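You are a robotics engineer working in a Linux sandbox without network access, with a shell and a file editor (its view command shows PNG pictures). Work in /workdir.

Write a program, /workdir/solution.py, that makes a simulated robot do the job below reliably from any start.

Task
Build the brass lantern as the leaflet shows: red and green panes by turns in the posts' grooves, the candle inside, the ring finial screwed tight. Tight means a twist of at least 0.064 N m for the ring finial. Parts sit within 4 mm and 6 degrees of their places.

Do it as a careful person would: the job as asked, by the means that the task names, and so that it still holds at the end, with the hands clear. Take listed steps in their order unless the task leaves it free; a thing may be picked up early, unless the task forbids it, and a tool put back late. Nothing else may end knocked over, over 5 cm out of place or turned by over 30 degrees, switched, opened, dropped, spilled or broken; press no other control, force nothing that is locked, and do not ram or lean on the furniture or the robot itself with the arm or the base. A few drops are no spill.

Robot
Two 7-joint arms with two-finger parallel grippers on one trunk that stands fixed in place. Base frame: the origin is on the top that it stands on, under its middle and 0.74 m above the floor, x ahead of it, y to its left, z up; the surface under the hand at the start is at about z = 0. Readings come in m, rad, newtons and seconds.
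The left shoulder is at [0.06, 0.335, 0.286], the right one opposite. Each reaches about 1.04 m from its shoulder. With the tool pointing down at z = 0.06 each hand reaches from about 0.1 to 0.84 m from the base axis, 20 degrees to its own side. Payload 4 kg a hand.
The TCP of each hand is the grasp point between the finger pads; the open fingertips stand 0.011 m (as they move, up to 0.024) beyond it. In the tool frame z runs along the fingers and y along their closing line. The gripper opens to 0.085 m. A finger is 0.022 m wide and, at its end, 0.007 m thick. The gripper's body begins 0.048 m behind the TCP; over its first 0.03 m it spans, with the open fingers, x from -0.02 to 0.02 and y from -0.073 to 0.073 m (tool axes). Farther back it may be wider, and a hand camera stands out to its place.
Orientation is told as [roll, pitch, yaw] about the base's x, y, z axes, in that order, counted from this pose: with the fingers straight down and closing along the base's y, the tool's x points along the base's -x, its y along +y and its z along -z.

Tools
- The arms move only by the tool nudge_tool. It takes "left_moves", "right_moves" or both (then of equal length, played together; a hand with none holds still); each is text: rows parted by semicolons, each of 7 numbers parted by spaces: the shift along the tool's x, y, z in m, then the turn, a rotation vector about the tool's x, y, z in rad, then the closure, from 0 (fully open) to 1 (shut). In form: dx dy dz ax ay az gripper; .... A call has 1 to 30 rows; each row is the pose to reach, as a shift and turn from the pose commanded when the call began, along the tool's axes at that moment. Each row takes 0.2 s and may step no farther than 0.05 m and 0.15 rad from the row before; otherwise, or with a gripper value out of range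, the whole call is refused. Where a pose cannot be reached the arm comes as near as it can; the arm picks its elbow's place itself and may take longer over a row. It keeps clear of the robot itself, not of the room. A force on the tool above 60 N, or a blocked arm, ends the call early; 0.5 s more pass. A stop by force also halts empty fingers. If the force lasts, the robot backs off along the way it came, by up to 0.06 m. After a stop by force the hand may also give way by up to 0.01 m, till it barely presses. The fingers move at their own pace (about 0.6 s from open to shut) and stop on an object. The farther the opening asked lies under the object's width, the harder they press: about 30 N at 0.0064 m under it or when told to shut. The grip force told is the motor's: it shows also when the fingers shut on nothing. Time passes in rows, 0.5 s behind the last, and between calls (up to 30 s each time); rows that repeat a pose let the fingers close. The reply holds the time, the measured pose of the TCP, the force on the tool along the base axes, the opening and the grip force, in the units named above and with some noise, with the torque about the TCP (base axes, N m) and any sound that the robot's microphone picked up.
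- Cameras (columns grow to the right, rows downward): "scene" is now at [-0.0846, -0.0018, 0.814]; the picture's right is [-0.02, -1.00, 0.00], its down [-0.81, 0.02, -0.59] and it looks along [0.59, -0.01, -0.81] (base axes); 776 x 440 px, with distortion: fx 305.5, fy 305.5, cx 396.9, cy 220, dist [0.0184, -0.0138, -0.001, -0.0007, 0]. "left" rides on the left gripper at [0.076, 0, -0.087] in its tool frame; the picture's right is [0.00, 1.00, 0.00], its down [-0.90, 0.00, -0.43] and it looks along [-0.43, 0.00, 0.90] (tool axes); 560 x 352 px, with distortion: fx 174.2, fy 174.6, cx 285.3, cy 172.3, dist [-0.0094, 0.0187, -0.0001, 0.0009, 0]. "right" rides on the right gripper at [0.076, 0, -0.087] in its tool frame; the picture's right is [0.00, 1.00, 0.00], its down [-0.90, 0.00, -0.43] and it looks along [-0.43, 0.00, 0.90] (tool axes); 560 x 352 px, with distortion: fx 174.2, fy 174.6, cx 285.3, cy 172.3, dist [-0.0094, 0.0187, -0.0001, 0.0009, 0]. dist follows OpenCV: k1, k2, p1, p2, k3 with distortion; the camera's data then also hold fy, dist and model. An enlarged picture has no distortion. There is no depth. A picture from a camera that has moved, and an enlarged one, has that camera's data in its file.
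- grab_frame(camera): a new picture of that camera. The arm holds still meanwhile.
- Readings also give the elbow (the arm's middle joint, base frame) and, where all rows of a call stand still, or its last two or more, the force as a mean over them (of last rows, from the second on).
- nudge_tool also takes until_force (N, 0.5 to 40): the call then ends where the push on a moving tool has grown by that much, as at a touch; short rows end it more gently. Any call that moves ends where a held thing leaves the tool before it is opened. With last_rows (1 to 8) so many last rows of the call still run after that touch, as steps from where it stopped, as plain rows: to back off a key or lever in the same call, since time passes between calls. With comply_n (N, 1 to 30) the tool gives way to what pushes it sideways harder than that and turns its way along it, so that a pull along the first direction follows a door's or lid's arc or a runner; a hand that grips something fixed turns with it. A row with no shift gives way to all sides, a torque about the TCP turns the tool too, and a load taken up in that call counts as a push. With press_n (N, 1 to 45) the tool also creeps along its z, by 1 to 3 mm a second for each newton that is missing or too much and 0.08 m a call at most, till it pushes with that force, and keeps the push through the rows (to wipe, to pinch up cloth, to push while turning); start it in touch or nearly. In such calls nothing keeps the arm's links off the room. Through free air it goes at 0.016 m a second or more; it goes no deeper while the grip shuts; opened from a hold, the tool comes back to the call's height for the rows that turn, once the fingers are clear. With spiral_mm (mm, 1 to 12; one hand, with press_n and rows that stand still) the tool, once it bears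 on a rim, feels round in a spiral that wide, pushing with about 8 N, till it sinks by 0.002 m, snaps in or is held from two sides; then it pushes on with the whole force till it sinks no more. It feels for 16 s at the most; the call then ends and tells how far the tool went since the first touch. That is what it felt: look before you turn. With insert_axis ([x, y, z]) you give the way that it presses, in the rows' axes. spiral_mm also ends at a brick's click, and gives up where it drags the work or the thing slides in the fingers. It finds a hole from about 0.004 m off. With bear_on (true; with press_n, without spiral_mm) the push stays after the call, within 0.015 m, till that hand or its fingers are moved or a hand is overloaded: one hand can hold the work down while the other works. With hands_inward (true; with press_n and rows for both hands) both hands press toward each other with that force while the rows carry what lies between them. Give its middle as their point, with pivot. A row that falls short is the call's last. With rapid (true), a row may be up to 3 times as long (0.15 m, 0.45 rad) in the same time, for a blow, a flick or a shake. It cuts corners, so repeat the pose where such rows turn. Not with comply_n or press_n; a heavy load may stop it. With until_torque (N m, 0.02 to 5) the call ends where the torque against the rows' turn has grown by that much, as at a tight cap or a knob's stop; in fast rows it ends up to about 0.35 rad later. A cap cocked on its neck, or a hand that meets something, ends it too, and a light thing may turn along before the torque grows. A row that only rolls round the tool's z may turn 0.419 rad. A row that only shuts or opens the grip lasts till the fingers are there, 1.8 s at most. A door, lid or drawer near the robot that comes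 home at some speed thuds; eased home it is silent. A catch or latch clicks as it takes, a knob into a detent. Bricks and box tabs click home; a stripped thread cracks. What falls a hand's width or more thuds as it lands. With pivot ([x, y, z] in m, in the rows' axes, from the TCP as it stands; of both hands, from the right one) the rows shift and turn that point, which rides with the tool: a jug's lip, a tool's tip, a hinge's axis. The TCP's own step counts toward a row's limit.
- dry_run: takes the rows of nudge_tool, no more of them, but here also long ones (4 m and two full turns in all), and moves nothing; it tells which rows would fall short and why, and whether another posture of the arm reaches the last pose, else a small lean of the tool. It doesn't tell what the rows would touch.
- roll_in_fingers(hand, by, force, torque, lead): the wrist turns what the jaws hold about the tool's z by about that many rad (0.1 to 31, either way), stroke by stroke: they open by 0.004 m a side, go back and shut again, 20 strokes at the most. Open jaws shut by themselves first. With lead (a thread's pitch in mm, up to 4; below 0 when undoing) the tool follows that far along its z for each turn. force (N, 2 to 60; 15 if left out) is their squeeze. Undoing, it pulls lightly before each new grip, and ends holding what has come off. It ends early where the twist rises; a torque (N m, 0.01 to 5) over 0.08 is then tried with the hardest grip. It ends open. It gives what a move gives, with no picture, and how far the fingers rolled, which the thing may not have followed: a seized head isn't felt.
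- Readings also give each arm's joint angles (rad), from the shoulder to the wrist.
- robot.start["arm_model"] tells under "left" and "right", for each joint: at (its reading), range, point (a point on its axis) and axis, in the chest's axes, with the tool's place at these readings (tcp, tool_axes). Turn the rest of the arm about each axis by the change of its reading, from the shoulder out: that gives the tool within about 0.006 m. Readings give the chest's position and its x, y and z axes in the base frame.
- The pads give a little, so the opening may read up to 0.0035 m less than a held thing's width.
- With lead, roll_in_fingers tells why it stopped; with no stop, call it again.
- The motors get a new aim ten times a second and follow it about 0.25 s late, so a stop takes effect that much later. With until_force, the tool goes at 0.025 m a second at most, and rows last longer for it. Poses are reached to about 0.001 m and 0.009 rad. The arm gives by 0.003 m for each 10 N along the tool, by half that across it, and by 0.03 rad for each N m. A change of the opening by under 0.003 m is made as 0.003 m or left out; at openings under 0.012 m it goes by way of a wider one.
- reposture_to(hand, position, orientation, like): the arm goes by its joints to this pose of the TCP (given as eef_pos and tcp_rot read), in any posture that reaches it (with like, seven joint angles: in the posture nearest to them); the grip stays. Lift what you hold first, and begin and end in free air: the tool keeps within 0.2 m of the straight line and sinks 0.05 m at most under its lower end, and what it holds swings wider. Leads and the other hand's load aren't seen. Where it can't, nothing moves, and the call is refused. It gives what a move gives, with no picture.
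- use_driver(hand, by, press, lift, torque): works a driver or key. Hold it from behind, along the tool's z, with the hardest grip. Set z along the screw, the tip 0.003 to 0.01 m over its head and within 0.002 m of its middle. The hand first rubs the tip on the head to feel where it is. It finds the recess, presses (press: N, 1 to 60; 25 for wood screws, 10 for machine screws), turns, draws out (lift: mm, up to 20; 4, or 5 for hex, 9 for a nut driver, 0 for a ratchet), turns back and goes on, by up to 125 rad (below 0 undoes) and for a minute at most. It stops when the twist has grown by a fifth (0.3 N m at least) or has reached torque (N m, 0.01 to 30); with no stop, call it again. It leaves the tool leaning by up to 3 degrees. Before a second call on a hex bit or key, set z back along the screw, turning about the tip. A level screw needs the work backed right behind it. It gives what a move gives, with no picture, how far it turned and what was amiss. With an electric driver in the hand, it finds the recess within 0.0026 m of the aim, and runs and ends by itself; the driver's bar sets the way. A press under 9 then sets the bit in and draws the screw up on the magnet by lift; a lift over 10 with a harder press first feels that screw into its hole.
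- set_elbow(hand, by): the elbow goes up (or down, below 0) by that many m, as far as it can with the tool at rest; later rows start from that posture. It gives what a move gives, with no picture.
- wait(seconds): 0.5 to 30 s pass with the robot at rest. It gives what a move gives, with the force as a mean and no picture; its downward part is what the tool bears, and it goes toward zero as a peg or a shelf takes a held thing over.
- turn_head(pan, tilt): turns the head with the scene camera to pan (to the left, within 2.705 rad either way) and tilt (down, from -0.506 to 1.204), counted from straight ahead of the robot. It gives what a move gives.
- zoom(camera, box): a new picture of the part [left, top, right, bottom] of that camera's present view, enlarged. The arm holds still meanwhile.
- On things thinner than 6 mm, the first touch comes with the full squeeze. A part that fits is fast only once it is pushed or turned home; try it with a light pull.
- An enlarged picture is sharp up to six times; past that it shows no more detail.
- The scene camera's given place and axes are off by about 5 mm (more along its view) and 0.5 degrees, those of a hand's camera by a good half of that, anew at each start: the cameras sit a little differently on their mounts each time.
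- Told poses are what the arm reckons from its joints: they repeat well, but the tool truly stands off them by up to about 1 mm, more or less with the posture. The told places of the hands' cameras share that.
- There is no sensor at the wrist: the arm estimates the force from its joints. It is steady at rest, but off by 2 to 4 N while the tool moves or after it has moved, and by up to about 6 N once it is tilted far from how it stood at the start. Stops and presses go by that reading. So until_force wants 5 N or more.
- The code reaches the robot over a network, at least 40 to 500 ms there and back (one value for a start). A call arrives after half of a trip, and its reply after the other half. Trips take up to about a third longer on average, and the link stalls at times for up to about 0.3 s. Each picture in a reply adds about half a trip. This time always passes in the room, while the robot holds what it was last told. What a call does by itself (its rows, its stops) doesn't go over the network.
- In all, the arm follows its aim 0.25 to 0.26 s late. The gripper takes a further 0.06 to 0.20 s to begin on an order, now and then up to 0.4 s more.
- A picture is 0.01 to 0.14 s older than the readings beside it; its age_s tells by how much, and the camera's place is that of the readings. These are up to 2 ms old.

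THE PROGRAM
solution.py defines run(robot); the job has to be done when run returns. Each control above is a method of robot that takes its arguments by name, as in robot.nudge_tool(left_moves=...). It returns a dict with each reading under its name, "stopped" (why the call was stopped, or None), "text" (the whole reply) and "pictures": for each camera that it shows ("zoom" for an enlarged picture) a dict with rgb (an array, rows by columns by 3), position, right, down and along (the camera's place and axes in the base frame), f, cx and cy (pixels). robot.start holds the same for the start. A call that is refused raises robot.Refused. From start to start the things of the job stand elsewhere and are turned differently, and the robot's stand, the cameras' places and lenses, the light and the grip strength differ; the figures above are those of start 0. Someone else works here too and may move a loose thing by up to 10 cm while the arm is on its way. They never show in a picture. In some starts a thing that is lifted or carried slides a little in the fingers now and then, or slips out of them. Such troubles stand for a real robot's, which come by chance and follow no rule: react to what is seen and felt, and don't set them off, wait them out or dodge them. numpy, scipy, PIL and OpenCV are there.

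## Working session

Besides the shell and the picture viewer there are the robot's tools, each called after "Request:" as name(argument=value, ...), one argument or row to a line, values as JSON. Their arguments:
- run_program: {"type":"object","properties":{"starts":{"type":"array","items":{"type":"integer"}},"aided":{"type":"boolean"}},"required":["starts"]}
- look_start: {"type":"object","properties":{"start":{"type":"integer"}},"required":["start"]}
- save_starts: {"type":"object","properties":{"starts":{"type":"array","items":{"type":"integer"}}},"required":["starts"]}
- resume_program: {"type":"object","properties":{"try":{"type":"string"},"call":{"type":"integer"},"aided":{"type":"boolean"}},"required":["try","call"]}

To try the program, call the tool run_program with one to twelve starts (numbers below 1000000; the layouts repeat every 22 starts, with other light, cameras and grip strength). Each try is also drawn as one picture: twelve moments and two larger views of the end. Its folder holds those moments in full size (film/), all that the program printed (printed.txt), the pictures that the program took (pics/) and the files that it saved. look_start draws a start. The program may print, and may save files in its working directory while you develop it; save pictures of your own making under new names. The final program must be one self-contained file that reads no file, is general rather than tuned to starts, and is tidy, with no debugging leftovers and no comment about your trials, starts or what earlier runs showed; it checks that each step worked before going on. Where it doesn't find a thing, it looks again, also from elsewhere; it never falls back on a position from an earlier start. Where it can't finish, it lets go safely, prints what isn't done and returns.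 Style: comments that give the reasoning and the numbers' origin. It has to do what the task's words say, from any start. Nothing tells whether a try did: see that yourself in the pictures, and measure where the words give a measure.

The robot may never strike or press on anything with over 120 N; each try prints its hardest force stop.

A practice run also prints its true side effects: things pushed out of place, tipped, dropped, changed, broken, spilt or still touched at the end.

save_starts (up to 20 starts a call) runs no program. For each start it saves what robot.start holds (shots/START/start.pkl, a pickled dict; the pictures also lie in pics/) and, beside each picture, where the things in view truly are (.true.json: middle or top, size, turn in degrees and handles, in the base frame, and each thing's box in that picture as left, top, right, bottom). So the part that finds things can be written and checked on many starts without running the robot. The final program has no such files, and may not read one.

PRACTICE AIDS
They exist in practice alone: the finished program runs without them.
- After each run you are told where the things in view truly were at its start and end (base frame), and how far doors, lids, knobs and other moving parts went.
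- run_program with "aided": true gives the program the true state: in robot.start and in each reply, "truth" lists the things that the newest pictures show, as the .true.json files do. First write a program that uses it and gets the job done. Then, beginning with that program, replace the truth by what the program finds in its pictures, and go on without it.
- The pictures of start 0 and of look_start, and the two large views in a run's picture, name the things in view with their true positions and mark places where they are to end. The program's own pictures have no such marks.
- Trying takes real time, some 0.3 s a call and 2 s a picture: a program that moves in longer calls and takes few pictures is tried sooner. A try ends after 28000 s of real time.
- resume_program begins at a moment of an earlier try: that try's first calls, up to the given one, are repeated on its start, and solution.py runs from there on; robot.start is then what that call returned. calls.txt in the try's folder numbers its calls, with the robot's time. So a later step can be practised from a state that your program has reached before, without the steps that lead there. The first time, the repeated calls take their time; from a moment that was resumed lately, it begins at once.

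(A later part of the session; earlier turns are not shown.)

```bash
cd /workdir; sed -n 1,480p dev/src/e_job.py
```

```text
# ------------------------------------------------------------------------------------- parts

def spun(poses, period, step):
    return [turn(angle) @ T for T in poses for angle in np.arange(0, period - 1e-6, step)]


def turned(T, pivot, rotations):
    """The pose turned about a point by each of the rotation vectors."""
    return [pose(pivot, rotation) @ pose(-pivot) @ T for rotation in rotations]


def spun_on_axis(poses, step):
    return [T @ turn(angle) for T in poses for angle in np.arange(0, 2 * PI, step)]


def apart(shape, A, B):
    return norm(apply(A, shape.middle) - apply(B, shape.middle))


def gape(width):
    """How far the fingers open for a fallen part. For a pane's 50 mm that is less than the ribs' length of 60."""
    return width + (0.008 if width > 0.03 else 0.015)


def lying(radius, middle):
    """On its side, with its top toward +x and its own x upward."""
    return pose((0, 0, radius), (0, PI / 2, 0)) @ lift(-middle) @ turn(PI)


def lies(T):
    return tilt_of(T) > 1


def face_up(T):
    """The pose rolled about its axis to have its x upward, like `lying`."""
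    return T @ turn(np.arctan2(T[2, 1], T[2, 0]))


def askew(T):
    """In its rack a post leans by 4 degrees at most, a pane by 6."""
    return tilt_of(T) > np.radians(10)


def prop_of(T):
    """What a pane leans on may be hidden under it: it is a pane in its slot, 108 mm high and pushed over."""
    toward = unit(T[:3, 2] * (1, 1, 0))
    touch = apply(T, min(0.1, (0.106 - T[2, 3]) / T[2, 2]) * UP) + 0.003 * toward
    return pose(touch, 0.1 * np.cross(UP, toward)) @ turn(yaw_of(T)) @ lift(0.008 - touch[2])


def toppled(shape, tilts, rolls, heights):
    """The shape rolled about its axis and tilted (degrees), over the origin, with its lowest corner at the heights."""
    poses = [pose(rotation=(0, tilt, 0)) @ turn(roll) for tilt, roll in np.radians(list(product(tilts, rolls)))]
    return [pose((*-apply(T, shape.middle)[:2], height - apply(T, shape.corners)[:, 2].min())) @ T
            for T, height in product(poses, heights)]


def ends(part, T):
    """The pose, and the pose end for end."""
    return [T, T @ pose(part.shape.top, (PI, 0, 0))]


def from_above(height, count, x=0.0, first=0.0):
    return [tool((x, 0, height), first + k * 2 * PI / count) for k in range(count)]


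class Part:
    """A kind of part: how to spot it and how to take it.

    `rests` pairs the shapes to search for with the poses in which it comes, `falls` with those in
    which it may lie after a fall. A fit on it scores at least `least`, which is three quarters of
    its usual score. The fingers, open by `opening`, take it from above at one of the `grasps`,
    where it is `width` wide. It enters its seat by `depth`. A short one that lies on its side is
    taken at its `waist`, so far from its foot.
    """

    def __init__(self, shape, rests, falls=(), least=0, grasps=(), width=0, opening=OPEN, depth=0, waist=0):
        self.shape, self.name, self.rests, self.falls = shape, shape.name, list(rests), list(falls)
        self.least, self.grasps, self.width, self.opening = least, grasps, width, opening
        self.depth, self.waist = depth, waist
        self.racked = shape.top[2] > 0.09  # posts and panes cannot stand by themselves

    def side_grasp(self, angle):
        """For the part as `lying` has it: the tool at that angle to its axis, the camera toward its top.

        The fingertips' lowest corner stays 1.5 mm above what a round part lies on.
        """
        beyond = (self.width / 2 - 0.0015 - 0.011 * abs(np.cos(angle))) / np.sin(angle)
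        return tool((0, 0, self.waist), 0, (0, angle, 0)) @ lift(beyond - finger_reach(self.width))


# Loose parts lie on the table or on a tray 8 mm high, or lean on a tray's edge; so the search is 4 mm up.
HALFWAY = lift(0.004)
BASE_PART = Part(BASE, [(BASE, spun([lift(0)], SIXTH, PI / 45))])
CUP_PART = Part(CUP, [(CUP, [HALFWAY] + spun([pose((0, 0, 0.006), (0.35, 0, 0))], 2 * PI, PI / 4))],
                [(CUP, spun([HALFWAY @ lying(0.015, 0.014)], 2 * PI, PI / 9))], 0.54,
                from_above(0.036, 24), width=0.030, opening=0.052, depth=0.008, waist=0.017)
CANDLE_PART = Part(CANDLE, [(draw_top("candle", "wax", ring(10.5, 61.5), 0), [HALFWAY]),
                            (CANDLE, spun([HALFWAY @ lying(0.0105, 0.03)], PI, PI / 18))], [], 0.6,
                   from_above(0.064, 24), width=0.021, opening=0.042, depth=0.0223, waist=0.04)
# A fallen post or pane may lean on its fellows, or lie across the holders and ribs, which are 14 mm high.
TILTS, HEIGHTS = (14, 23, 32, 43, 55, 67, 79, 90), (0.005, 0.017)
POST_FALLS = spun(toppled(ROD, TILTS, [0], HEIGHTS), 2 * PI, PI / 24)
POST_PART = Part(POST, [(POST, spun([lift(0.009)], 2 * PI, PI / 9))], [(ROD, POST_FALLS)], 0.45,
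                 from_above(0.117, 2, -0.0016, PI / 2), width=0.0156, opening=0.034, depth=0.013)
PANE_FALLS = [T for tilts, rolls in (((6,) + TILTS, [90]), (TILTS[-3:], (68, 112)), ([90], (0, 22, 45)))
              for T in toppled(PANES["red"], tilts, rolls, HEIGHTS)]
PANE_PARTS = [Part(shape, [(draw_pane(colour, False), spun([lift(0.008)], PI, PI / 24))],
                   [(draw_pane(colour, False), spun(PANE_FALLS, 2 * PI, PI / 24))], 0.6,
                   from_above(0.105, 2), width=0.0032, opening=0.020, depth=0.104)
              for colour, shape in PANES.items()]
CROWN_PART = Part(CROWN, [(CROWN, spun([HALFWAY], SIXTH, PI / 45))], [], 0.45,
                  from_above(0.029, 6), width=0.080, depth=0.010)
ROOF_PART = Part(ROOF, [(ROOF, spun([HALFWAY], SIXTH, PI / 30))], [], 0.4,
                 from_above(0.083, 6), width=0.0225, opening=0.042, depth=0.0133)
FINIAL_PART = Part(FINIAL, [(draw_finial(True), spun([HALFWAY], PI, PI / 8) + spun(
    [HALFWAY @ lying(0.0139, 0.02) @ turn(roll) for roll in (0, -1, 1)], 2 * PI, PI / 9))], [], 0.45,
                   from_above(0.035, 24), width=0.0278, opening=0.050, depth=0.012, waist=0.02)

GOOD = 0.38  # a fit on the right thing scores 0.45 to 0.9, one on chance edges about 0.3
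CLEAR = 0.54  # in a survey, folds of cloth and the leaflet's drawings score up to about this
BY_CHANCE = 0.06  # a freer fit always gains a little; to count, it must gain more than this
HOVER = 0.015  # a held part waits so far over its seat, in case it has slid down in the fingers
TWIST = 0.15  # N m: the 0.064 asked for, and room for the 0.05 by which the wrist's reading strays
SLANT = np.radians(65)  # a lying part is stood up with the tool 25 degrees off upright, then 25 off level

# How far a thing may be from where it is thought to be: three shifts, then three turns.
FIXED = (1e-5,) * 6
ON_TABLE = (0.005, 0.005, 0.0002, 0.002, 0.002, 0.03)
IN_RACK = (0.01, 0.01, 0.0005, 0.01, 0.01, 0.2)
LOOSE = (0.01, 0.01, 0.005, 0.2, 0.2, 0.2)
IN_SEAT = (0.002, 0.002, 0.001, 0.02, 0.02, 0.05)
HELD_FAST = (0.0005, 0.0008, 0.0005, 0.005, 0.005, 0.01)
HELD_SLID = (0.004, 0.001, 0.004, 0.01, 0.04, 0.02)
HELD_ANYHOW = (0.004, 0.002, 0.004, 0.02, 0.1, 0.2)
HELD_TOUCHED = (0.005, 0.001, 0.0005, 0.005, 0.008, 0.01)


class Piece:
    """A place in the lantern: the part for it, its seat on the base, and the pieces that form the seat."""

    def __init__(self, part, seat, bearers=()):
        self.part, self.shape, self.seat, self.bearers = part, part.shape, seat, bearers
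        self.T = seat  # where it was last seen, on the base
        self.done = False


def leaflet():
    """The pieces in the leaflet's order. The sockets lie 62 mm from the base's middle."""
    cup = Piece(CUP_PART, lift(0.012))
    candle = Piece(CANDLE_PART, lift(0.018), [cup])
    posts = [Piece(POST_PART, turn(k * SIXTH) @ pose((0.062, 0, 0.013))) for k in range(6)]
    between = pose((0.062 * np.cos(PI / 6), 0, 0.026)) @ turn(PI / 2)
    panes = [Piece(PANE_PARTS[k % 2], turn((k + 0.5) * SIXTH) @ between, [posts[k], posts[(k + 1) % 6]])
             for k in range(6)]
    crown = Piece(CROWN_PART, lift(0.120), posts)
    roof = Piece(ROOF_PART, lift(0.134), [crown])
    return [cup, candle, *posts, *panes, crown, roof, Piece(FINIAL_PART, lift(0.208), [roof])]


# --------------------------------------------------------------------------------------- job

class Job:
    def __init__(self, robot):
        self.robot = robot
        self.hands = self.left, self.right = Hand(robot, "left"), Hand(robot, "right")
        self.busy = self.left
        self.pieces = leaflet()
        self.base = {}      # its pose by hand, since the two arms' reckonings differ by 2 to 3 mm
        self.loose = {piece.part: [] for piece in self.pieces}  # by part: (score, pose) as last seen
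        self.lost_at = {}   # by part: the place near which to look for it first
        self.tried = []     # the tool's poses at all grasps begun so far
        self.attempt = 0    # how often the present step has failed
        self.rejected = []  # (part, place) of finds that a closer look did not bear out
        self.holders = []   # where the posts stood
        self.home = {}      # by part: where the last one was taken from
        self.shaken = False  # whether what is built has to be looked over
        self.astray = None   # the piece that was being fetched and has not been seen in its seat
        self.tight = self.straight = False

    # ---- the hands

    def use(self, hand):
        """One hand works at a time; the other waits at its side of the table."""
        if hand is not self.busy:
            self.park(self.busy)
        self.busy = hand
        return hand

    @staticmethod
    def park(hand):
        hand.travel(tool((0.45, 0.45 * hand.side, 0.33), PI), OPEN)

    def lantern(self, hand, without=None):
        """What is built so far as (shape, pose) in that hand's reckoning, the base first."""
        base = self.base[hand]
        return [(BASE, base)] + [(piece.shape, base @ piece.T) for piece in self.pieces
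                                 if piece.done and piece is not without]

    def things(self, hand):
        return self.lantern(hand) + [(part.shape, T) for part, finds in self.loose.items() for _, T in finds]

    def obstacles(self, hand):
        things = self.things(hand) + [(HOLDER, T) for T in self.holders]
        return np.vstack([apply(T, np.vstack([shape.points[::3], shape.corners])) for shape, T in things])

    def cost(self, hand, T, opening, obstacles):
        """The strain of a pose, and more for coming near other things or for having been tried before.

        Each mm under 12 mm of room counts 0.1, each under 2 mm counts 1.
        """
        own = apply(inv(T), obstacles)
        room = min(WRIST.clearance(own) - 0.008, draw_fingers(round(opening / MM)).clearance(own))
        tries = sum(norm((T - U)[:3, 3]) < 0.012 and norm((T - U)[:3, :3]) < 0.25 for U in self.tried)
        return hand.strain(T) + 100 * max(0.012 - room, 0) + 900 * max(0.002 - room, 0) + 0.4 * tries ** 2

    # ---- finding

    def survey(self, x, y):
        """Two pictures of the table round that place from 13 cm apart; gives them and the places in them."""
        hand = self.busy
        corners = [(x + dx, y + dy, 0.02) for dx in (-0.215, 0.2) for dy in (-0.22, 0.22)]
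        views = []
        for dx, dy in sorted(((0.02, -0.06), (-0.03, 0.06)), key=lambda d: abs(y + d[1] - hand.T[1, 3])):
            hand.travel(hand.drawn_in(tool((x + dx, y + dy, 0.33), PI)))
            views.append(hand.look(corners, 0))
        return views, grid((0.2, 0.24), 0.003) + (x, y, 0)

    def look_round(self, place, height, points):
        """Pictures of the points from three sides, so that a thing is seen edge on in one of them at most."""
        hand, views = self.busy, []
        overs = [hand.drawn_in(tool(place * (1, 1, 0) + height * UP, yaw * hand.side) @ pose((0.02, 0, 0)))
                 for yaw in (PI / 6, 5 * PI / 6, 9 * PI / 6)]
        for over in overs[::-1 if hand.winding(hand.T)[0] * hand.side > 0 else 1]:
            hand.travel(over, OPEN)
            views.append(hand.look(points, 0))
        return views

    def doubt(self, part, T):
        """A place counts less for each time that a closer look found nothing there."""
        middle = apply(T, part.shape.middle)
        return 0.1 * sum(other is part and norm(middle - place) < 0.015 for other, place in self.rejected) ** 2

    def spot(self, views, shifts, part, rests, count):
        """The likeliest poses of a part in a survey's pictures as (score, pose), `count` of them at most."""
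        finds = [(score - self.doubt(part, T), T) for shape, poses in rests
                 for score, T in search(views, shape, poses, shifts, 0.003, 12 * count, coloured=True)]
        kept = []
        for score, T in sorted(finds, key=lambda f: -f[0]):
            if score > 0.42 and all(apart(part.shape, T, U) > 0.027 for _, U in kept):
                kept.append((score, T))
        note("survey", part.name, [(round(float(s), 2), show(T)) for s, T in kept[:count + 1]])
        return kept[:count]

    def wanted(self, part):
        """How many of that kind are neither built in nor known to lie somewhere."""
        return sum(piece.part is part for piece in self.undone()) - len(self.loose[part])

    def find_parts(self, x, y, parts, fallen=False):
        """Surveys round that place and notes where the parts are; what is known is left out of the search."""
        hand = self.use(self.left if y > 0 else self.right)
        views, shifts = self.survey(x, y)
        for part in parts:
            self.loose[part] = []
            for view, (shape, T) in product(views, self.things(hand)):
                view.ignore(shape, T)
            self.loose[part] = self.spot(views, shifts, part, part.rests + part.falls * fallen, self.wanted(part))
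            self.lost_at[part] = np.array([x, y, 0])
            for _, T in self.loose[part]: mark(views, part.shape, T)

    def sort_out(self, x, y, parts):
        """Finds the posts, or the panes, within 17 cm of that place, whether they stand, lean or lie.

        The clearest is taken first and uses up its edges, so that none is made up of two others' edges.
        """
        hand, place = self.use(self.left if y > 0 else self.right), np.array([x, y, 0])
        views = self.look_round(place, 0.28, place + ring(0.17, 0.03))
        for part in parts:
            self.loose[part] = [(score, T) for score, T in self.loose[part] if norm(T[:3, 3] - place) > 0.17]
        for view, part in product(views, parts):
            view.count_glare(part.shape.colour)
        for view, (shape, T) in product(views, self.things(hand)):
            view.ignore(shape, T)

        def finds(kinds):
            return [(part, shape, T) for part, [(shape, poses)] in kinds if self.wanted(part)
                    for _, T in search(views, shape, poses, grid(0.17, 0.003) + place, 0.003, 80, coloured=True)]

        def score(find, grain=0.002):
            part, shape, T = find
            twin = any(apart(shape, T, U) < 0.008 for _, U in self.loose[part])
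            return agreement(views, shape, T, grain) - self.doubt(part, T) - twin

        falls = finds((part, part.falls) for part in parts)
        while pool := finds((part, part.rests) for part in parts) + [f for f in falls if self.wanted(f[0])]:
            part, shape, T = best = max(((part, shape, refine(views, shape, T, LOOSE, (2, 1.4, 1, 0.7))[1])
                                         for part, shape, T in sorted(pool, key=lambda f: -score(f, 0.003))[:8]),
                                        key=score)
            note("sorted", part.name, round(score(best), 2), "mid", (apply(T, shape.middle) * 1000).round(1), T[:3, 2].round(2))
            if score(best) < 0.5:  # true ones score 0.55 to 0.9, and what is left of their edges up to 0.45
                return
            mark(views, shape, T)
            self.loose[part].append((max(score(best), CLEAR), T))
            for view in views:
                view.explain(shape, T)

    def look_for(self, part):
        """Looks where the part was lost, then to either side of that, then nearer to the robot."""
        x, y = np.clip(self.lost_at[part][:2], (0.47, -0.35), (0.56, 0.35))
        side = np.sign(y)
        for x, y in ((x, y), (0.53, y - 0.2 * side), (0.55, y + 0.15 * side), (0.38, 0.38 * side), (0.36, 0.1 * side),
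                     (0.53, y - 0.5 * side), (0.38, -0.38 * side)):
            if part.racked:
                self.sort_out(x, y, PANE_PARTS if part in PANE_PARTS else [part])
            else:
                self.find_parts(x, y, [part], fallen=True)
            if self.loose[part]:
                return
        raise Trouble(f"no {part.name} is to be seen")

    def find_base(self):
        """The base's rough pose, turned as it was before if it has been seen before."""
        for y in (0.0, 0.15 * self.busy.side, -0.1 * self.busy.side):
            views, shifts = self.survey(0.55, y)
            for _, T in self.spot(views, shifts, BASE_PART, BASE_PART.rests, 1):
                return alike(BASE, T, next(iter(self.base.values()), T))
        raise Trouble("the base is not to be seen")

    @staticmethod
    def see_base(hand, rough):
        """A close picture of the base; gives it and the base's pose as that picture has it.

        The base may be 15 mm and 2 degrees off, and the camera 15 mm along its view, which is
        three times the error that is to be expected of it.
        """
        view = hand.look(apply(rough, BASE.corners), 0.015)
        poses = [pose(nearer * view.T[:3, 2]) @ rough @ turn(angle)
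                 for nearer, angle in product(np.linspace(-0.015, 0.015, 11), np.linspace(-0.04, 0.04, 5))]
        score, T = locate([view], BASE, rough, poses, grid(0.015, 0.0015), (0.015, 0.015, 0.015, 0.01, 0.01, 0.05))
        note("cal", round(score, 2), show(T))
        if score < GOOD:
            raise Trouble("the base is not where it was seen")
        return view, T

    def follow_base(self):
        """Finds the base anew after it has been moved."""
        hand, rough = self.busy, self.find_base()
        hand.travel(hand.drawn_in(tool(rough[:3, 3] + (-0.04, 0, 0.2), PI)))
        view, T = self.see_base(hand, rough)
        _, T = refine([view], BASE, rough, (0.02, 0.02) + ON_TABLE[2:], start=T)
        moved = T @ inv(self.base[hand])
        self.base = {hand: moved @ base for hand, base in self.base.items()}

    def calibrate(self, hand, rough):
        """Finds how the hand's camera truly sits, and the base, from pictures all round the base."""
        views, seen = [], []
        for shift, yaw in (((0, 0.1 * hand.side, 0.2), PI), ((0, -0.1 * hand.side, 0.2), PI), ((0, 0, 0.09), 1.4 * PI),
                           ((0, 0, 0.09), PI), ((0, 0, 0.09), 0.6 * PI), ((0.03, 0, 0.15), 0.12 * PI)):
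            (hand.go if views else hand.travel)(hand.drawn_in(tool(rough[:3, 3] + shift, yaw * hand.side)))
            view, T = self.see_base(hand, rough)
            views.append(view)
            seen.append(inv(view.T) @ T)
        # The unknowns are the base's pose and the camera's, which sits about 3 mm (more along its view)
        # and 0.3 degrees off its told place; the bounds are twice that.
        sigma = np.array([0.01, 0.01, 0.00002, 0.002, 0.002, 0.05, 0.006, 0.006, 0.01, 0.01, 0.01, 0.01])
        marks = hexagon(0.055, 0.02)

        def model(x, view):
            return inv(view.told @ pose(x[6:9], x[9:])) @ rough @ pose(x[:3], x[3:6])

        def misses(z):
            return np.concatenate([2 * (view.pixels(apply(model(z * sigma, view), marks))
                                        - view.pixels(apply(T, marks))).ravel() for view, T in zip(views, seen)] + [z])

        x = least_squares(misses, np.zeros(12), loss="soft_l1").x * sigma
        x, score = fit(views, BASE, model, sigma, (0.4, 0.3, 0.3), x)
        note("calibrated", hand.name, round(score, 2), (x * 1000).round(1), show(rough @ pose(x[:3], x[3:6])))
        if score < GOOD:
            raise Trouble("the pictures of the base do not agree")
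        hand.fix, self.base[hand] = pose(x[6:9], x[9:]), rough @ pose(x[:3], x[3:6])

    @staticmethod
    def settle(views, part, T, reach=0.006):
        """The best fit near a pose, as (score, pose); a lying part is also tried end for end."""
        shape, middle = part.shape, apply(T, part.shape.middle)
        turns = np.outer(np.linspace(-0.2, 0.2, 9), UP)
        if lies(T):
            poses = turned(T, middle, np.vstack([turns, turns + PI * UP]))
        elif part is POST_PART:  # from afar it does not show which way a post faces
            poses = spun_on_axis([T], 0.1)
        else:
            poses = turned(T, middle, turns if shape.period else grid(0.2, 0.2))
        racked = part.racked and len(views) == 1
        if len(views) > 1:
            poses = [lift(h) @ U for U in poses for h in (-0.004, 0, 0.004)]
        finds = search(views, shape, poses, grid(reach, 0.0015), 0.0015)
        score, T = max((refine(views, shape, U, IN_RACK if racked else LOOSE) for _, U in finds), key=lambda f: f[0])
        if racked:  # it may lean in its rack, and a grip that forced it upright would shove the light tray
            leans = grid((0.22, 0) if part in PANE_PARTS else 0.14, 0.027, T[:3, :2].T)
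            finds = search(views, shape, turned(T, apply(T, shape.top), leans), grid(0.003, 0.0015), 0.0015)
            leaning, U = max((refine(views, shape, U, IN_RACK) for _, U in finds), key=lambda f: f[0])
            note("leaning", round(score, 2), round(leaning, 2), T[:3, 2].round(2), U[:3, 2].round(2))
            if leaning > score + BY_CHANCE:
                return leaning, U
        return score, T

    def believe(self, view, part, T):
        """Makes sure that the picture shows the part's edges and its colour at that pose."""
        score, _ = refine([view], part.shape, T, FIXED, (0.4,))
        outline = view.pixels(view.edges(part.shape, inv(view.T) @ T)[1])
        tint = view.sample(view.tint(part.shape.colour), outline).mean() if len(outline) else 0
        note("believe", part.name, round(score, 2), "tint", round(float(tint), 2), show(T), T[:3, 2].round(2))
        mark([view], part.shape, T)
        if score < part.least * (0.8 if part.racked else 1) or tint < 0.3:  # its fellows may hide some of it
            self.rejected.append((part, apply(T, part.shape.middle)))
            raise Trouble(f"the {part.name} is not where it was seen")

    def recognise(self, hand, part, T, yaw):
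        """A closer picture from beside a short part tells how it lies; gives its pose and the view."""
        place = apply(T, part.shape.middle) * (1, 1, 0)
        high = tool(place + 0.19 * UP, yaw)
        sides = [high @ pose(shift) for shift in ((-0.08, 0, 0), (-0.03, 0.09, 0), (-0.03, -0.09, 0))]
        hand.travel(min(sides, key=lambda U: max(norm(hand.stretch(U)), 0.67)), part.opening)
        view = hand.look(apply(T, part.shape.corners), 0.03)
        finds = [find for shape, poses in part.falls + part.rests for flat in (False, True)
                 for find in search([view], shape, [U for U in poses if lies(U) == flat],
                                    grid(0.024, 0.003) + place, 0.003, 2, coloured=True)]
        _, T = max((self.settle([view], part, U) for _, U in finds), key=lambda f: f[0], default=(0, T))
        self.believe(view, part, T)
        return T, view

    def measure(self, hand, part, T, yaw, views):
        """Goes close over the part and adds a last picture to the views; gives the part's pose."""
        shape = part.shape
        top = apply(T, shape.middle) + 0.02 * UP if lies(T) else apply(T, shape.top)
        over = tool(top + 0.045 * UP, yaw)
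        if views:
            hand.go(raised(over, hand.T), over)
        else:
            hand.travel(over, part.opening)
        view = hand.look(apply(T, shape.corners), 0.015)
        _, T = self.settle(views + [view], part, T, 0.006 if views else 0.012)
        # The last picture must bear it out alone, since the part may just have been moved.
        self.believe(view, part, T)
        return T

    def study(self, hand, part, T):
        """Two close pictures of a short part that may lie on its side, from a side with room; gives its pose."""
        obstacles, place = self.obstacles(hand), apply(T, part.shape.middle) + 0.06 * UP
        yaw = min(np.arange(12) * PI / 6, key=lambda yaw: self.cost(hand, tool(place, yaw), part.opening, obstacles))
        T, view = self.recognise(hand, part, T, yaw)
        return self.measure(hand, part, T, yaw, [view])

    def study_fallen(self, hand, part, T):
        """Close pictures of a post or pane that leans or lies; gives its pose.

        Where it is along its length, which end of a post is its foot and which way it faces show only now.
        """
        middle = apply(T, part.shape.middle)
        around = np.vstack([apply(T @ lift(along), part.shape.corners) for along in (-0.02, 0.02)])
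        views = self.look_round(middle, 0.2, np.vstack([around, middle + ring(0.04, 0)]))
        shape, poses = part.rests[0][0], [T]
        if part is POST_PART:
            poses = spun_on_axis(ends(part, T)[:1 + lies(T)], 0.2)
            for view in views:
                view.blockers += [(shape, U) for _, U in self.loose[part]]
        shifts = grid((0.021, 0.008), 0.0015, (T[:3, 2], face_up(T)[:3, 1]))
        score, T = max((refine(views, shape, U, LOOSE, (2, 1.4, 1, 0.7, 0.5, 0.4))
                        for _, U in search(views, shape, poses, shifts, 0.002, 12)), key=lambda f: f[0])
        note("fallen", part.name, round(score, 2), "mid", (apply(T, shape.middle) * 1000).round(1), T[:3, 2].round(2), T[:3, 0].round(2))
        mark(views, shape, T)
        if score < 0.8 * part.least:
            self.rejected.append((part, middle))
            raise Trouble(f"the {part.name} is not where it fell")
        return T

    # ---- taking

    @staticmethod
```

```bash
cd /workdir; sed -n 480,860p dev/src/e_job.py
```

```text
    @staticmethod
    def shut(hand, part, T, width, play=0.002):
        """Grips the part at T and checks the grip by its width, which the soft pads make up to 3.5 mm less."""
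        opening = hand.opening
        hand.grip(0)
        note("gripped", hand.width, show(hand.T))
        if not max(width - 0.0015 - play, 0.0015) < hand.width < width + play:
            hand.grip(opening)
            raise Trouble(f"the fingers missed the {part.name}")
        hand.load = Load(part, inv(hand.T) @ T, hand.width, T)

    def take(self, hand, part, T, grasp):
        """Goes down over the part by feel and grips it; the fingers centre it as the grasp has it.

        A finger may come down on a tray's edge beside the part; 7.5 mm short still gives a grip.
        """
        aim = T @ grasp
        self.tried.append(aim)
        hand.go(aim @ lift(-0.03))
        short = (inv(hand.T) @ aim)[2, 3] if hand.feel(aim, pace=0.005) else 0
        if short > 0.0075:
            raise Trouble(f"the fingers met something on their way to the {part.name}")
        self.shut(hand, part, T, part.width)
        hand.load.held = lift(short) @ inv(grasp)

    def stand_up(self, hand, part, T):
        """Moves a short round part that lies on its side to a free place on the tray; gives its new pose.

        The tool takes it leaning and sets it on its foot leaning the other way. Where the arm
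        cannot lean like that, it first lays the part down again, turned to a better side.
        """
        obstacles, T = self.obstacles(hand), face_up(T)
        middle = np.mean([holder[:3, 3] for holder in self.holders], 0)
        # The tray's top reaches 0.16 m behind the posts' middle and 0.18 m to its right.
        spots = [middle * (1, 1, 0) + (x, y, 0.008)
                 for x, y in product(np.linspace(0.02, 0.13, 5), np.linspace(-0.15, 0.03, 7))]
        spots = [spot for spot in spots if norm((obstacles - spot)[:, :2], axis=1).min() > 0.035]

        def cost(pose_of_part, grasp):
            return self.cost(hand, pose_of_part @ grasp, part.opening, obstacles)

        slanted, square = part.side_grasp(SLANT), part.side_grasp(PI / 2)
        stands = [pose(spot) @ turn(heading) for spot in spots for heading in np.arange(16) * PI / 8]
        plans = sorted(((cost(T, slanted) + cost(U, slanted), slanted, U) for U in stands), key=lambda p: p[0])[:3]
        lays = sorted(((cost(U, slanted), U) for U in (S @ lying(part.width / 2, part.waist) for S in stands)),
                      key=lambda p: p[0])[:8]
        # Laying it down first counts 2, as much as a bump: it is the way out, not the rule.
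        plans += sorted(((2 + later + cost(T, grasp) + cost(U, grasp), grasp, U)
                         for later, U in lays for grasp in (square, square @ turn(PI))), key=lambda p: p[0])[:3]
        for price, grasp, goal in sorted(plans, key=lambda p: p[0]):
            note("plan", round(price, 2), grasp is slanted, show(goal))
            if hand.reaches(T @ grasp @ lift(-0.03), goal @ grasp):
                break
        else:
            raise Trouble(f"the {part.name} lies out of reach")
        self.tried += [T @ grasp, goal @ grasp]
        hand.travel(T @ grasp @ lift(-0.03))
        self.take(hand, part, T, grasp)
        return self.set_down(hand, goal, 0.012)

    @staticmethod
    def set_down(hand, T, height):
        """Lowers the load from that height onto a place by feel and lets go; gives the load's pose."""
        part, held = hand.load.part, hand.load.held
        goal = T @ inv(held)
        hand.travel(lift(height) @ goal)
        hand.feel(lift(0.7 * height) @ goal, lift(-0.012) @ goal, pace=0.002)
        if part.racked and hand.T[2, 3] > goal[2, 3] + 0.008:  # it stands on the rim of its holder
            hand.feel_round()
            hand.feel(lift(goal[2, 3] - 0.012 - hand.T[2, 3]) @ hand.T)
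        T = hand.T @ held
        note("set down", show(T))
        hand.grip(max(part.opening, hand.width + 0.012) if part.racked else part.opening)
        hand.withdraw()
        return T

    def raise_up(self, hand, part, T):
        """Stands a short part up if it lies, and makes sure of that; gives its pose."""
        for _ in range(4):
            T = self.study(hand, part, T)
            if not lies(T):
                return T
            T = self.stand_up(hand, part, T)
        raise Trouble(f"the {part.name} does not stand up")

    @staticmethod
    def ways_up(hand, part, fallen):
        """All ways to take up a fallen post or pane, as (extra price, its pose, grasp, width, pose for handing over).

        Taken in its upper half, with the tool at up to 45 degrees to it, it can go straight into its
        seat. Taken across, near its foot, it is held upright for the other hand. A pane is taken by
        its edges, since what it leans or lies on is in the way, or by its faces if it stands on a long edge.
        """
        if part is POST_PART:
            sides = [(fallen, inv(fallen) @ face_up(fallen) @ turn(k * PI / 6), 0.02, 0.012) for k in range(12)]
        else:
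            sides = [(T, turn(k * PI / 2), *((0.05, 0.004) if k % 2 else (part.width, -0.005)))
                     for T in ends(part, fallen) for k in range(4)]
        heights = (0.105,) if part is POST_PART else (0.057, 0.066, 0.075)
        for T, side, width, beyond in sides:
            def across(height, angle, spin):
                """The fingertips pass the part's axis by `beyond`; spun, the camera faces the foot."""
                grasp = tool(height * UP, 0, (0, np.radians(angle), 0)) @ turn(spin)
                return side @ grasp @ lift(beyond - finger_reach(width))

            if width > part.width:
                for height, angle, spin, aside in product(heights, (0, 15, 30, 45), (0, PI), (0, 0.005, -0.005)):
                    extra = 0.01 * angle + 10 * (heights[-1] - height) + 40 * abs(aside)
                    yield extra, T, across(height, angle, spin) @ pose((aside, 0, 0)), width, None
            # Held there, the tool points at the other hand. Its camera hangs 2 cm over the posts; or it
            # stands up beside the part, and then the tool must be level to leave the other hand room.
            for height, (angle, spin), heading in product((0.022, 0.035, 0.048), ((60, PI), (75, PI), (90, PI), (90, 0)),
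                                                          (0.5, 0.62, 0.38)):
                upright = pose((0.47, -0.08 * hand.side, 0.255 - height)) @ turn(heading * PI * hand.side)
                extra = 1 + 0.01 * (90 - angle) + 5 * abs(height - 0.035) + abs(heading - 0.5) + 0.5 * (not spin)
                yield extra, T, across(height, angle, spin), width, upright @ inv(side)

    def plan_rescue(self, hand, piece, fallen):
        """The cheapest way to take up a fallen part that is within reach, as (its pose, grasp, width, handing over)."""
        part, obstacles, plans = piece.part, self.obstacles(hand), []
        if part in PANE_PARTS and not lies(fallen):
            obstacles = np.vstack([obstacles, apply(prop_of(fallen), part.rests[0][0].points)])
        for extra, T, grasp, width, goal in self.ways_up(hand, part, fallen):
            aim = T @ grasp
            lean = norm(split(aim)[2])
            if lean > 0.7:  # the hand would come down on the table; so would one finger if they close on a slope
                continue
            if goal is None:
                end = lift(-HOVER - min(part.depth, 0.03)) @ self.over_seat(hand, piece, inv(grasp), aim)
            else:
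                end = goal @ grasp
            here = max(self.cost(hand, aim, opening, obstacles) for opening in (width, gape(width)))
            price = extra + 0.5 * lean + 3 * abs(aim[2, 1]) + here + self.cost(hand, end, width, obstacles)
            plans.append((price, end, (T, grasp, width, goal)))
        for price, end, (T, grasp, width, goal) in sorted(plans, key=lambda p: p[0])[:20]:
            note("way", round(price, 2), width, show(T @ grasp), "held", show(inv(grasp)), "end", show(end), goal is not None)
            if hand.reaches(T @ grasp @ lift(-0.04), end):
                return T, grasp, width, goal
        self.tried += [T @ grasp for _, _, (T, grasp, _, _) in sorted(plans, key=lambda p: p[0])[:20]]
        raise Trouble(f"the {part.name} lies out of reach")

    def rescue(self, hand, piece, T):
        """Takes up a post or pane that leans or lies."""
        part = piece.part
        T, grasp, width, goal = self.plan_rescue(hand, piece, self.study_fallen(hand, part, T))
        self.tried.append(T @ grasp)
        hand.travel(T @ grasp @ lift(-0.04), gape(width))
        # A flat pane has only 3 mm to hold it by, so the fingertips go on until they meet what it lies on.
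        hand.feel(T @ grasp)
        for _ in range(3):
            with suppress(Trouble):
                self.shut(hand, part, T, width, 0.005 if part is POST_PART else 0.002)
                break
            hand.go(lift(0.0015) @ hand.T)  # they may have caught the end of a rib
        else:
            raise Trouble(f"the fingers missed the {part.name}")
        hand.load.makeshift = True
        if goal is not None:
            hand.travel(goal @ inv(hand.load.held))
            self.hand_over(hand, piece)

    def hand_over(self, giver, piece):
        """The other hand takes the post or pane that this one holds upright."""
        part, taker = piece.part, self.left if giver is self.right else self.right
        # A post rolls in the grip, so the taker first looks which way it faces.
        T = giver.T @ giver.load.held
        taker.travel(tool(apply(T, part.shape.top) + 0.05 * UP, -PI / 2 * giver.side), part.opening)
        view = taker.look(apply(T, part.shape.corners), 0.015)
        rolls = turned(T, T[:3, 3], np.outer(np.arange(0, part.shape.period, PI / 24), UP))
        _, T = locate([view], part.shape, T, rolls, grid(0.009, 0.0015), (0.01, 0.01, 0.002, 0.03, 0.03, 10))
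        self.believe(view, part, T)
        grasp = self.choose_grasp(taker, piece, T)
        T = alike(part.shape, self.measure(taker, part, T, split(T @ grasp)[1], [view]), T)
        self.take(taker, part, T, grasp)
        taker.load.source = self.home.get(part, giver.load.source)
        giver.grip(giver.width + 0.02)
        back = giver.T @ lift(-0.04)
        giver.go(back, pose(-0.15 * unit(back[:3, 2] * (1, 1, 0))) @ back)
        self.use(taker)

    def over_seat(self, hand, piece, held, T=None):
        """The tool's pose that has the part wait over its seat, turned the way that is easiest from T."""
        # Pane, crown and roof would hide their seats, so they wait beside them.
        above = lift(piece.part.depth + HOVER) @ self.seat_for(hand, piece)
        above = above @ pose((0, -0.016 * (piece.part in PANE_PARTS), 0))
        aside = pose((-0.085 * (piece.part in (CROWN_PART, ROOF_PART)), 0, 0))
        ways = [above @ turn(angle) @ inv(held) @ aside
                for angle in np.arange(0, 2 * PI - 0.01, piece.shape.period or PI / 6)]
        start = hand.winding(hand.T if T is None else T)[1]
        return min(ways, key=lambda U: hand.strain(U) + 0.05 * abs(hand.winding(U)[1] - start))

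    def choose_grasp(self, hand, piece, T):
        """The grasp with most room at the part and least strain both there and at the seat."""
        obstacles, grasps = self.obstacles(hand), piece.part.grasps
        here = [self.cost(hand, T @ grasp, piece.part.opening, obstacles)
                + 0.02 * abs(hand.winding(T @ grasp)[1] - hand.winding(hand.T)[1]) for grasp in grasps]
        both = {k: here[k] + hand.strain(self.over_seat(hand, piece, inv(grasps[k]), T @ grasps[k]))
                for k in np.argsort(here)[:4]}
        return grasps[min(both, key=both.get)]

    def assign(self, piece):
        """Chooses the hand and the loose piece for a place; gives both.

        The hand at work goes on while it has reach to spare. What leans is in its fellows' way and
        comes first, what lies needs room and comes last; from the fourth try on, every other one
        goes the other way round. What is in doubt comes last of all.
        """
        part, order = piece.part, -1 if self.attempt in (4, 6, 8) else 1

        def demand(hand, score, T):
            over_part = tool(apply(T, part.shape.middle) * (1, 1, 0) + part.shape.top + 0.055 * UP, 0)
            over_seat = lift(part.depth + HOVER) @ self.base[hand] @ piece.seat @ part.grasps[0]
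            fetch, put = (norm(hand.stretch(U)) for U in (over_part, over_seat))
            reach = max(fetch, put, 0.705) + 0.02 * fetch + 0.001 * (hand is not self.busy)
            if lies(T):
                reach = fetch + order
            elif part.racked and askew(T):
                reach -= 0.015 * order
            return reach + 50 * max(CLEAR - score, 0)

        hand, k = min(product(self.hands, range(len(self.loose[part]))),
                      key=lambda c: demand(c[0], *self.loose[part][c[1]]))
        return hand, self.loose[part].pop(k)[1]

    def pick(self, piece):
        """Ends with a piece for that place hanging upright from the busy hand."""
        part = piece.part
        if all(score < CLEAR for score, _ in self.loose[part]):
            self.look_for(part)
        hand, T = self.assign(piece)
        self.astray, self.lost_at[part] = piece, apply(T, part.shape.middle)
        self.use(hand)
        if part.racked and askew(T):
            return self.rescue(hand, piece, T)
        views = []
        if not part.racked:
            if lies(T):
                T = self.raise_up(hand, part, T)
            T, view = self.recognise(hand, part, T, split(T @ self.choose_grasp(hand, piece, T))[1])
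            if lies(T):
                self.loose[part] = [(1, T)]
                raise Trouble(f"the {part.name} lies on its side")
            views = [view]
        T = self.measure(hand, part, T, split(T @ self.choose_grasp(hand, piece, T))[1], views)
        self.home[part] = T
        self.take(hand, part, T, self.choose_grasp(hand, piece, T))

    # ---- putting in

    @staticmethod
    def see_held(load, view):
        """Measures the load's pose in the fingers, where it may have slid or swung about the pads."""
        shape, T, pads = load.part.shape, view.tool @ load.held, view.tool @ lift(0.014)
        fast = refine([view], shape, T, HELD_FAST, frame=pads)
        swung = turned(T, pads[:3, 3], grid((0.3 if load.makeshift else 0.151, 0), 0.025, (pads[:3, 1], UP)))
        if load.makeshift and load.part is POST_PART:  # it rolls as the fingers close
            swung = [U @ turn(roll) for U in swung[::2] for roll in np.linspace(-0.6, 0.6, 13)]
        slid = locate([view], shape, T, swung, grid((0.008, 0.012), 0.0015, pads[:3, [0, 2]].T),
                      HELD_ANYHOW if load.makeshift else HELD_SLID, pads)
        for score, U in (fast, slid): D = inv(pads) @ U @ inv(T) @ pads; note("held", round(score, 2), (D[:3, 3] * 1000).round(1), np.degrees(rotation_of(D)).round(1))
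        score, T = slid if slid[0] > fast[0] + BY_CHANCE else fast
        mark([view], shape, T)
        if score > GOOD:
            load.held = inv(view.tool) @ T

    def see(self, hand, view, piece=None, twist=0.03):
        """Measures a built piece, or else the base, anew; gives the fit's score, or None if it is hidden."""
        shape, T = (piece.shape, self.base[hand] @ piece.T) if piece else (BASE, self.base[hand])
        others, view.blockers = view.blockers, []
        in_full = len(view.edges(shape, inv(view.T) @ T)[0])
        view.blockers = others + self.lantern(hand, piece)[piece is None:]
        score = None
        if len(view.edges(shape, inv(view.T) @ T)[0]) > np.clip(0.4 * in_full, 40, 150):
            poses = turned(T, T[:3, 3], grid((twist * bool(shape.period), 0), 0.029, (UP, UP)))
            score, U = locate([view], shape, T, poses, grid(0.0046, 0.0015), IN_SEAT if piece else ON_TABLE)
            mark([view], shape, U)
            note("see", shape.name, round(score, 2), "top", ((apply(U, shape.top) - apply(T, shape.top)) * 1000).round(1), np.degrees(rotation_of(inv(T) @ U)).round(1))
            if score > GOOD and piece:
                piece.T = inv(self.base[hand]) @ U
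            elif score > GOOD:
                self.base[hand] = U
        view.blockers = others
        return score

    def seat_for(self, hand, piece):
        """The seat in the hand's reckoning, moved by as much as the tops of the pieces that form it."""
        shifts = [apply(bearer.T, bearer.shape.top) - apply(bearer.seat, bearer.shape.top) for bearer in piece.bearers]
        return self.base[hand] @ pose(np.mean(shifts or [np.zeros(3)], 0) * (1, 1, 0)) @ piece.seat

    def hover(self, hand, piece):
        """Brings the load close over its seat and looks at both; gives the view."""
        load, aim = hand.load, self.over_seat(hand, piece, hand.load.held)
        if norm((aim - hand.T)[:2, 3]) > 0.1:
            hand.travel(aim)
        else:
            hand.go(raised(hand.T, aim), aim)
        marks = [apply(self.base[hand] @ bearer.T, bearer.shape.corners) for bearer in piece.bearers]
        marks = marks or [apply(self.base[hand], BASE.corners)]
        view = hand.look(np.vstack(marks + [apply(hand.T @ load.held, piece.shape.corners)]), 0.008)
        if piece.part not in PANE_PARTS or load.makeshift:
            self.see_held(load, view)
        view.blockers.append((piece.shape, view.tool @ load.held))
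        for bearer in piece.bearers:
            self.see(hand, view, bearer)
        if not piece.bearers and (self.see(hand, view) or 0) < GOOD:
            raise Mishap("the base is not where it was")
        view.blockers.pop()
        return view

    @staticmethod
    def feed_pane(hand, view, seat):
        """Gets a pane's foot into the two grooves; tells whether it is in.

        The grooves leave it only 0.8 mm either way along its width, but the posts lean aside at a
        touch. So it is tilted by 12 degrees, which makes one corner 10 mm lower than the other.
        That corner goes in 2 mm short of its post and then nudges the post away, which makes
        room for the other corner.
        """
        load = hand.load
        mouth, tilt = seat @ lift(load.part.depth), np.radians(12)
        side = min((1, -1), key=lambda s: hand.strain(mouth @ pose(0.012 * UP, (0, tilt * s, 0)) @ inv(load.held)))

        def foot(along, height, angle=0.0, across=0.0):
            """The tool's pose for the pane's foot at that place, counted from between the posts' tops."""
            return mouth @ pose((along * side, across, height), (0, angle * side, 0)) @ inv(load.held)

        # Seen edge on, a slide down in the fingers looks like one along them; a touch on a post tells which.
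        if not hand.feel(foot(-0.012, HOVER - 0.002), foot(-0.012, -0.012), pace=0.002):
            return False
        sunk = (mouth - hand.T @ load.held)[2, 3]
        T, pads = lift(sunk) @ view.tool @ load.held, tool(*split(view.tool @ lift(0.014))[:2])
        slides = grid((0.012, 0), 0.001, pads[:3, [0, 2]].T)
        score, U = locate([view], load.part.shape, T, [T], slides, HELD_TOUCHED, pads)
        load.held = inv(view.tool) @ (U if score > GOOD else T)
        note("touched", round(sunk * 1000, 1), round(score, 2), (load.held[:3, 3] * 1000).round(1))
        mark([view], load.part.shape, U)
        # Across, a groove's mouth leaves 1.6 mm either way, and the arm strays by about 0.8.
        for across in (0, 0.0008, -0.0008):
            hand.go(raised(hand.T, foot(0, 0.012)), foot(-0.002, 0.011, tilt, across), pace=0.015)
            way = ((-0.002, 0.008, tilt), (-0.002, -0.0005, tilt), (0.0035, -0.0005, tilt), (0.0035, -0.007, 0))
            # The turns of this way make the force reading jump by over 7 N.
            if not hand.feel(*(foot(*step, across) for step in way), foot(0, -0.013), force=10):
                return True
            note("miss", across, ((inv(seat) @ hand.T @ load.held)[:3, 3] * 1000).round(1), np.degrees(tilt_of(hand.T @ load.held)).round(1))
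        return False

    @staticmethod
    def push_home(hand, seat):
        """Fingers on a pane's edges stop on the posts, so they let it slide down and then push on its top."""
        top = apply(seat, hand.load.part.shape.top)
        hand.go(lift(0.004) @ hand.T)
        hand.grip(gape(hand.width))
        over = tool(top + (finger_reach(0) + 0.075) * UP, split(hand.T)[1])
        hand.go(raised(hand.T, over), over)
        hand.grip(0)
        hand.feel(lift(-0.077) @ over, force=10)
        note("pushed home", ((hand.T[:3, 3] - top) * 1000).round(1))

    def insert(self, hand, piece):
        """Lowers the load into its seat by feel; after a miss it looks again, and then also feels round."""
        part, load = piece.part, hand.load
        # Halfway in, a part falls the rest of the way; the finial goes only as far as its thread.
        home = part.depth - 0.003 if part is FINIAL_PART else min(part.depth / 2, 0.008)
        for attempt in range(5):
            view = self.hover(hand, piece)
            seat = alike(piece.shape, self.seat_for(hand, piece), view.tool @ load.held)
            if part in PANE_PARTS and not self.feed_pane(hand, view, seat):
                note("not fed", ((hand.T @ load.held - seat)[:3, 3] * 1000).round(1))
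                continue
            goal = seat @ inv(load.held)
            if part in PANE_PARTS:
                hand.feel(lift(-0.008) @ goal)
                if load.makeshift:
                    self.push_home(hand, seat)
                    break
            else:
                hand.go(lift(hand.T[2, 3] - goal[2, 3]) @ goal, lift(part.depth + 0.008) @ goal)
                hand.feel(lift(part.depth + 0.004) @ goal, lift(-0.008) @ goal)
                short = hand.T[2, 3] - goal[2, 3]
                if short > home and (attempt or short < part.depth - 0.001):
                    note("put first", part.name, ((hand.T - goal)[:3, 3] * 1000).round(1))
```

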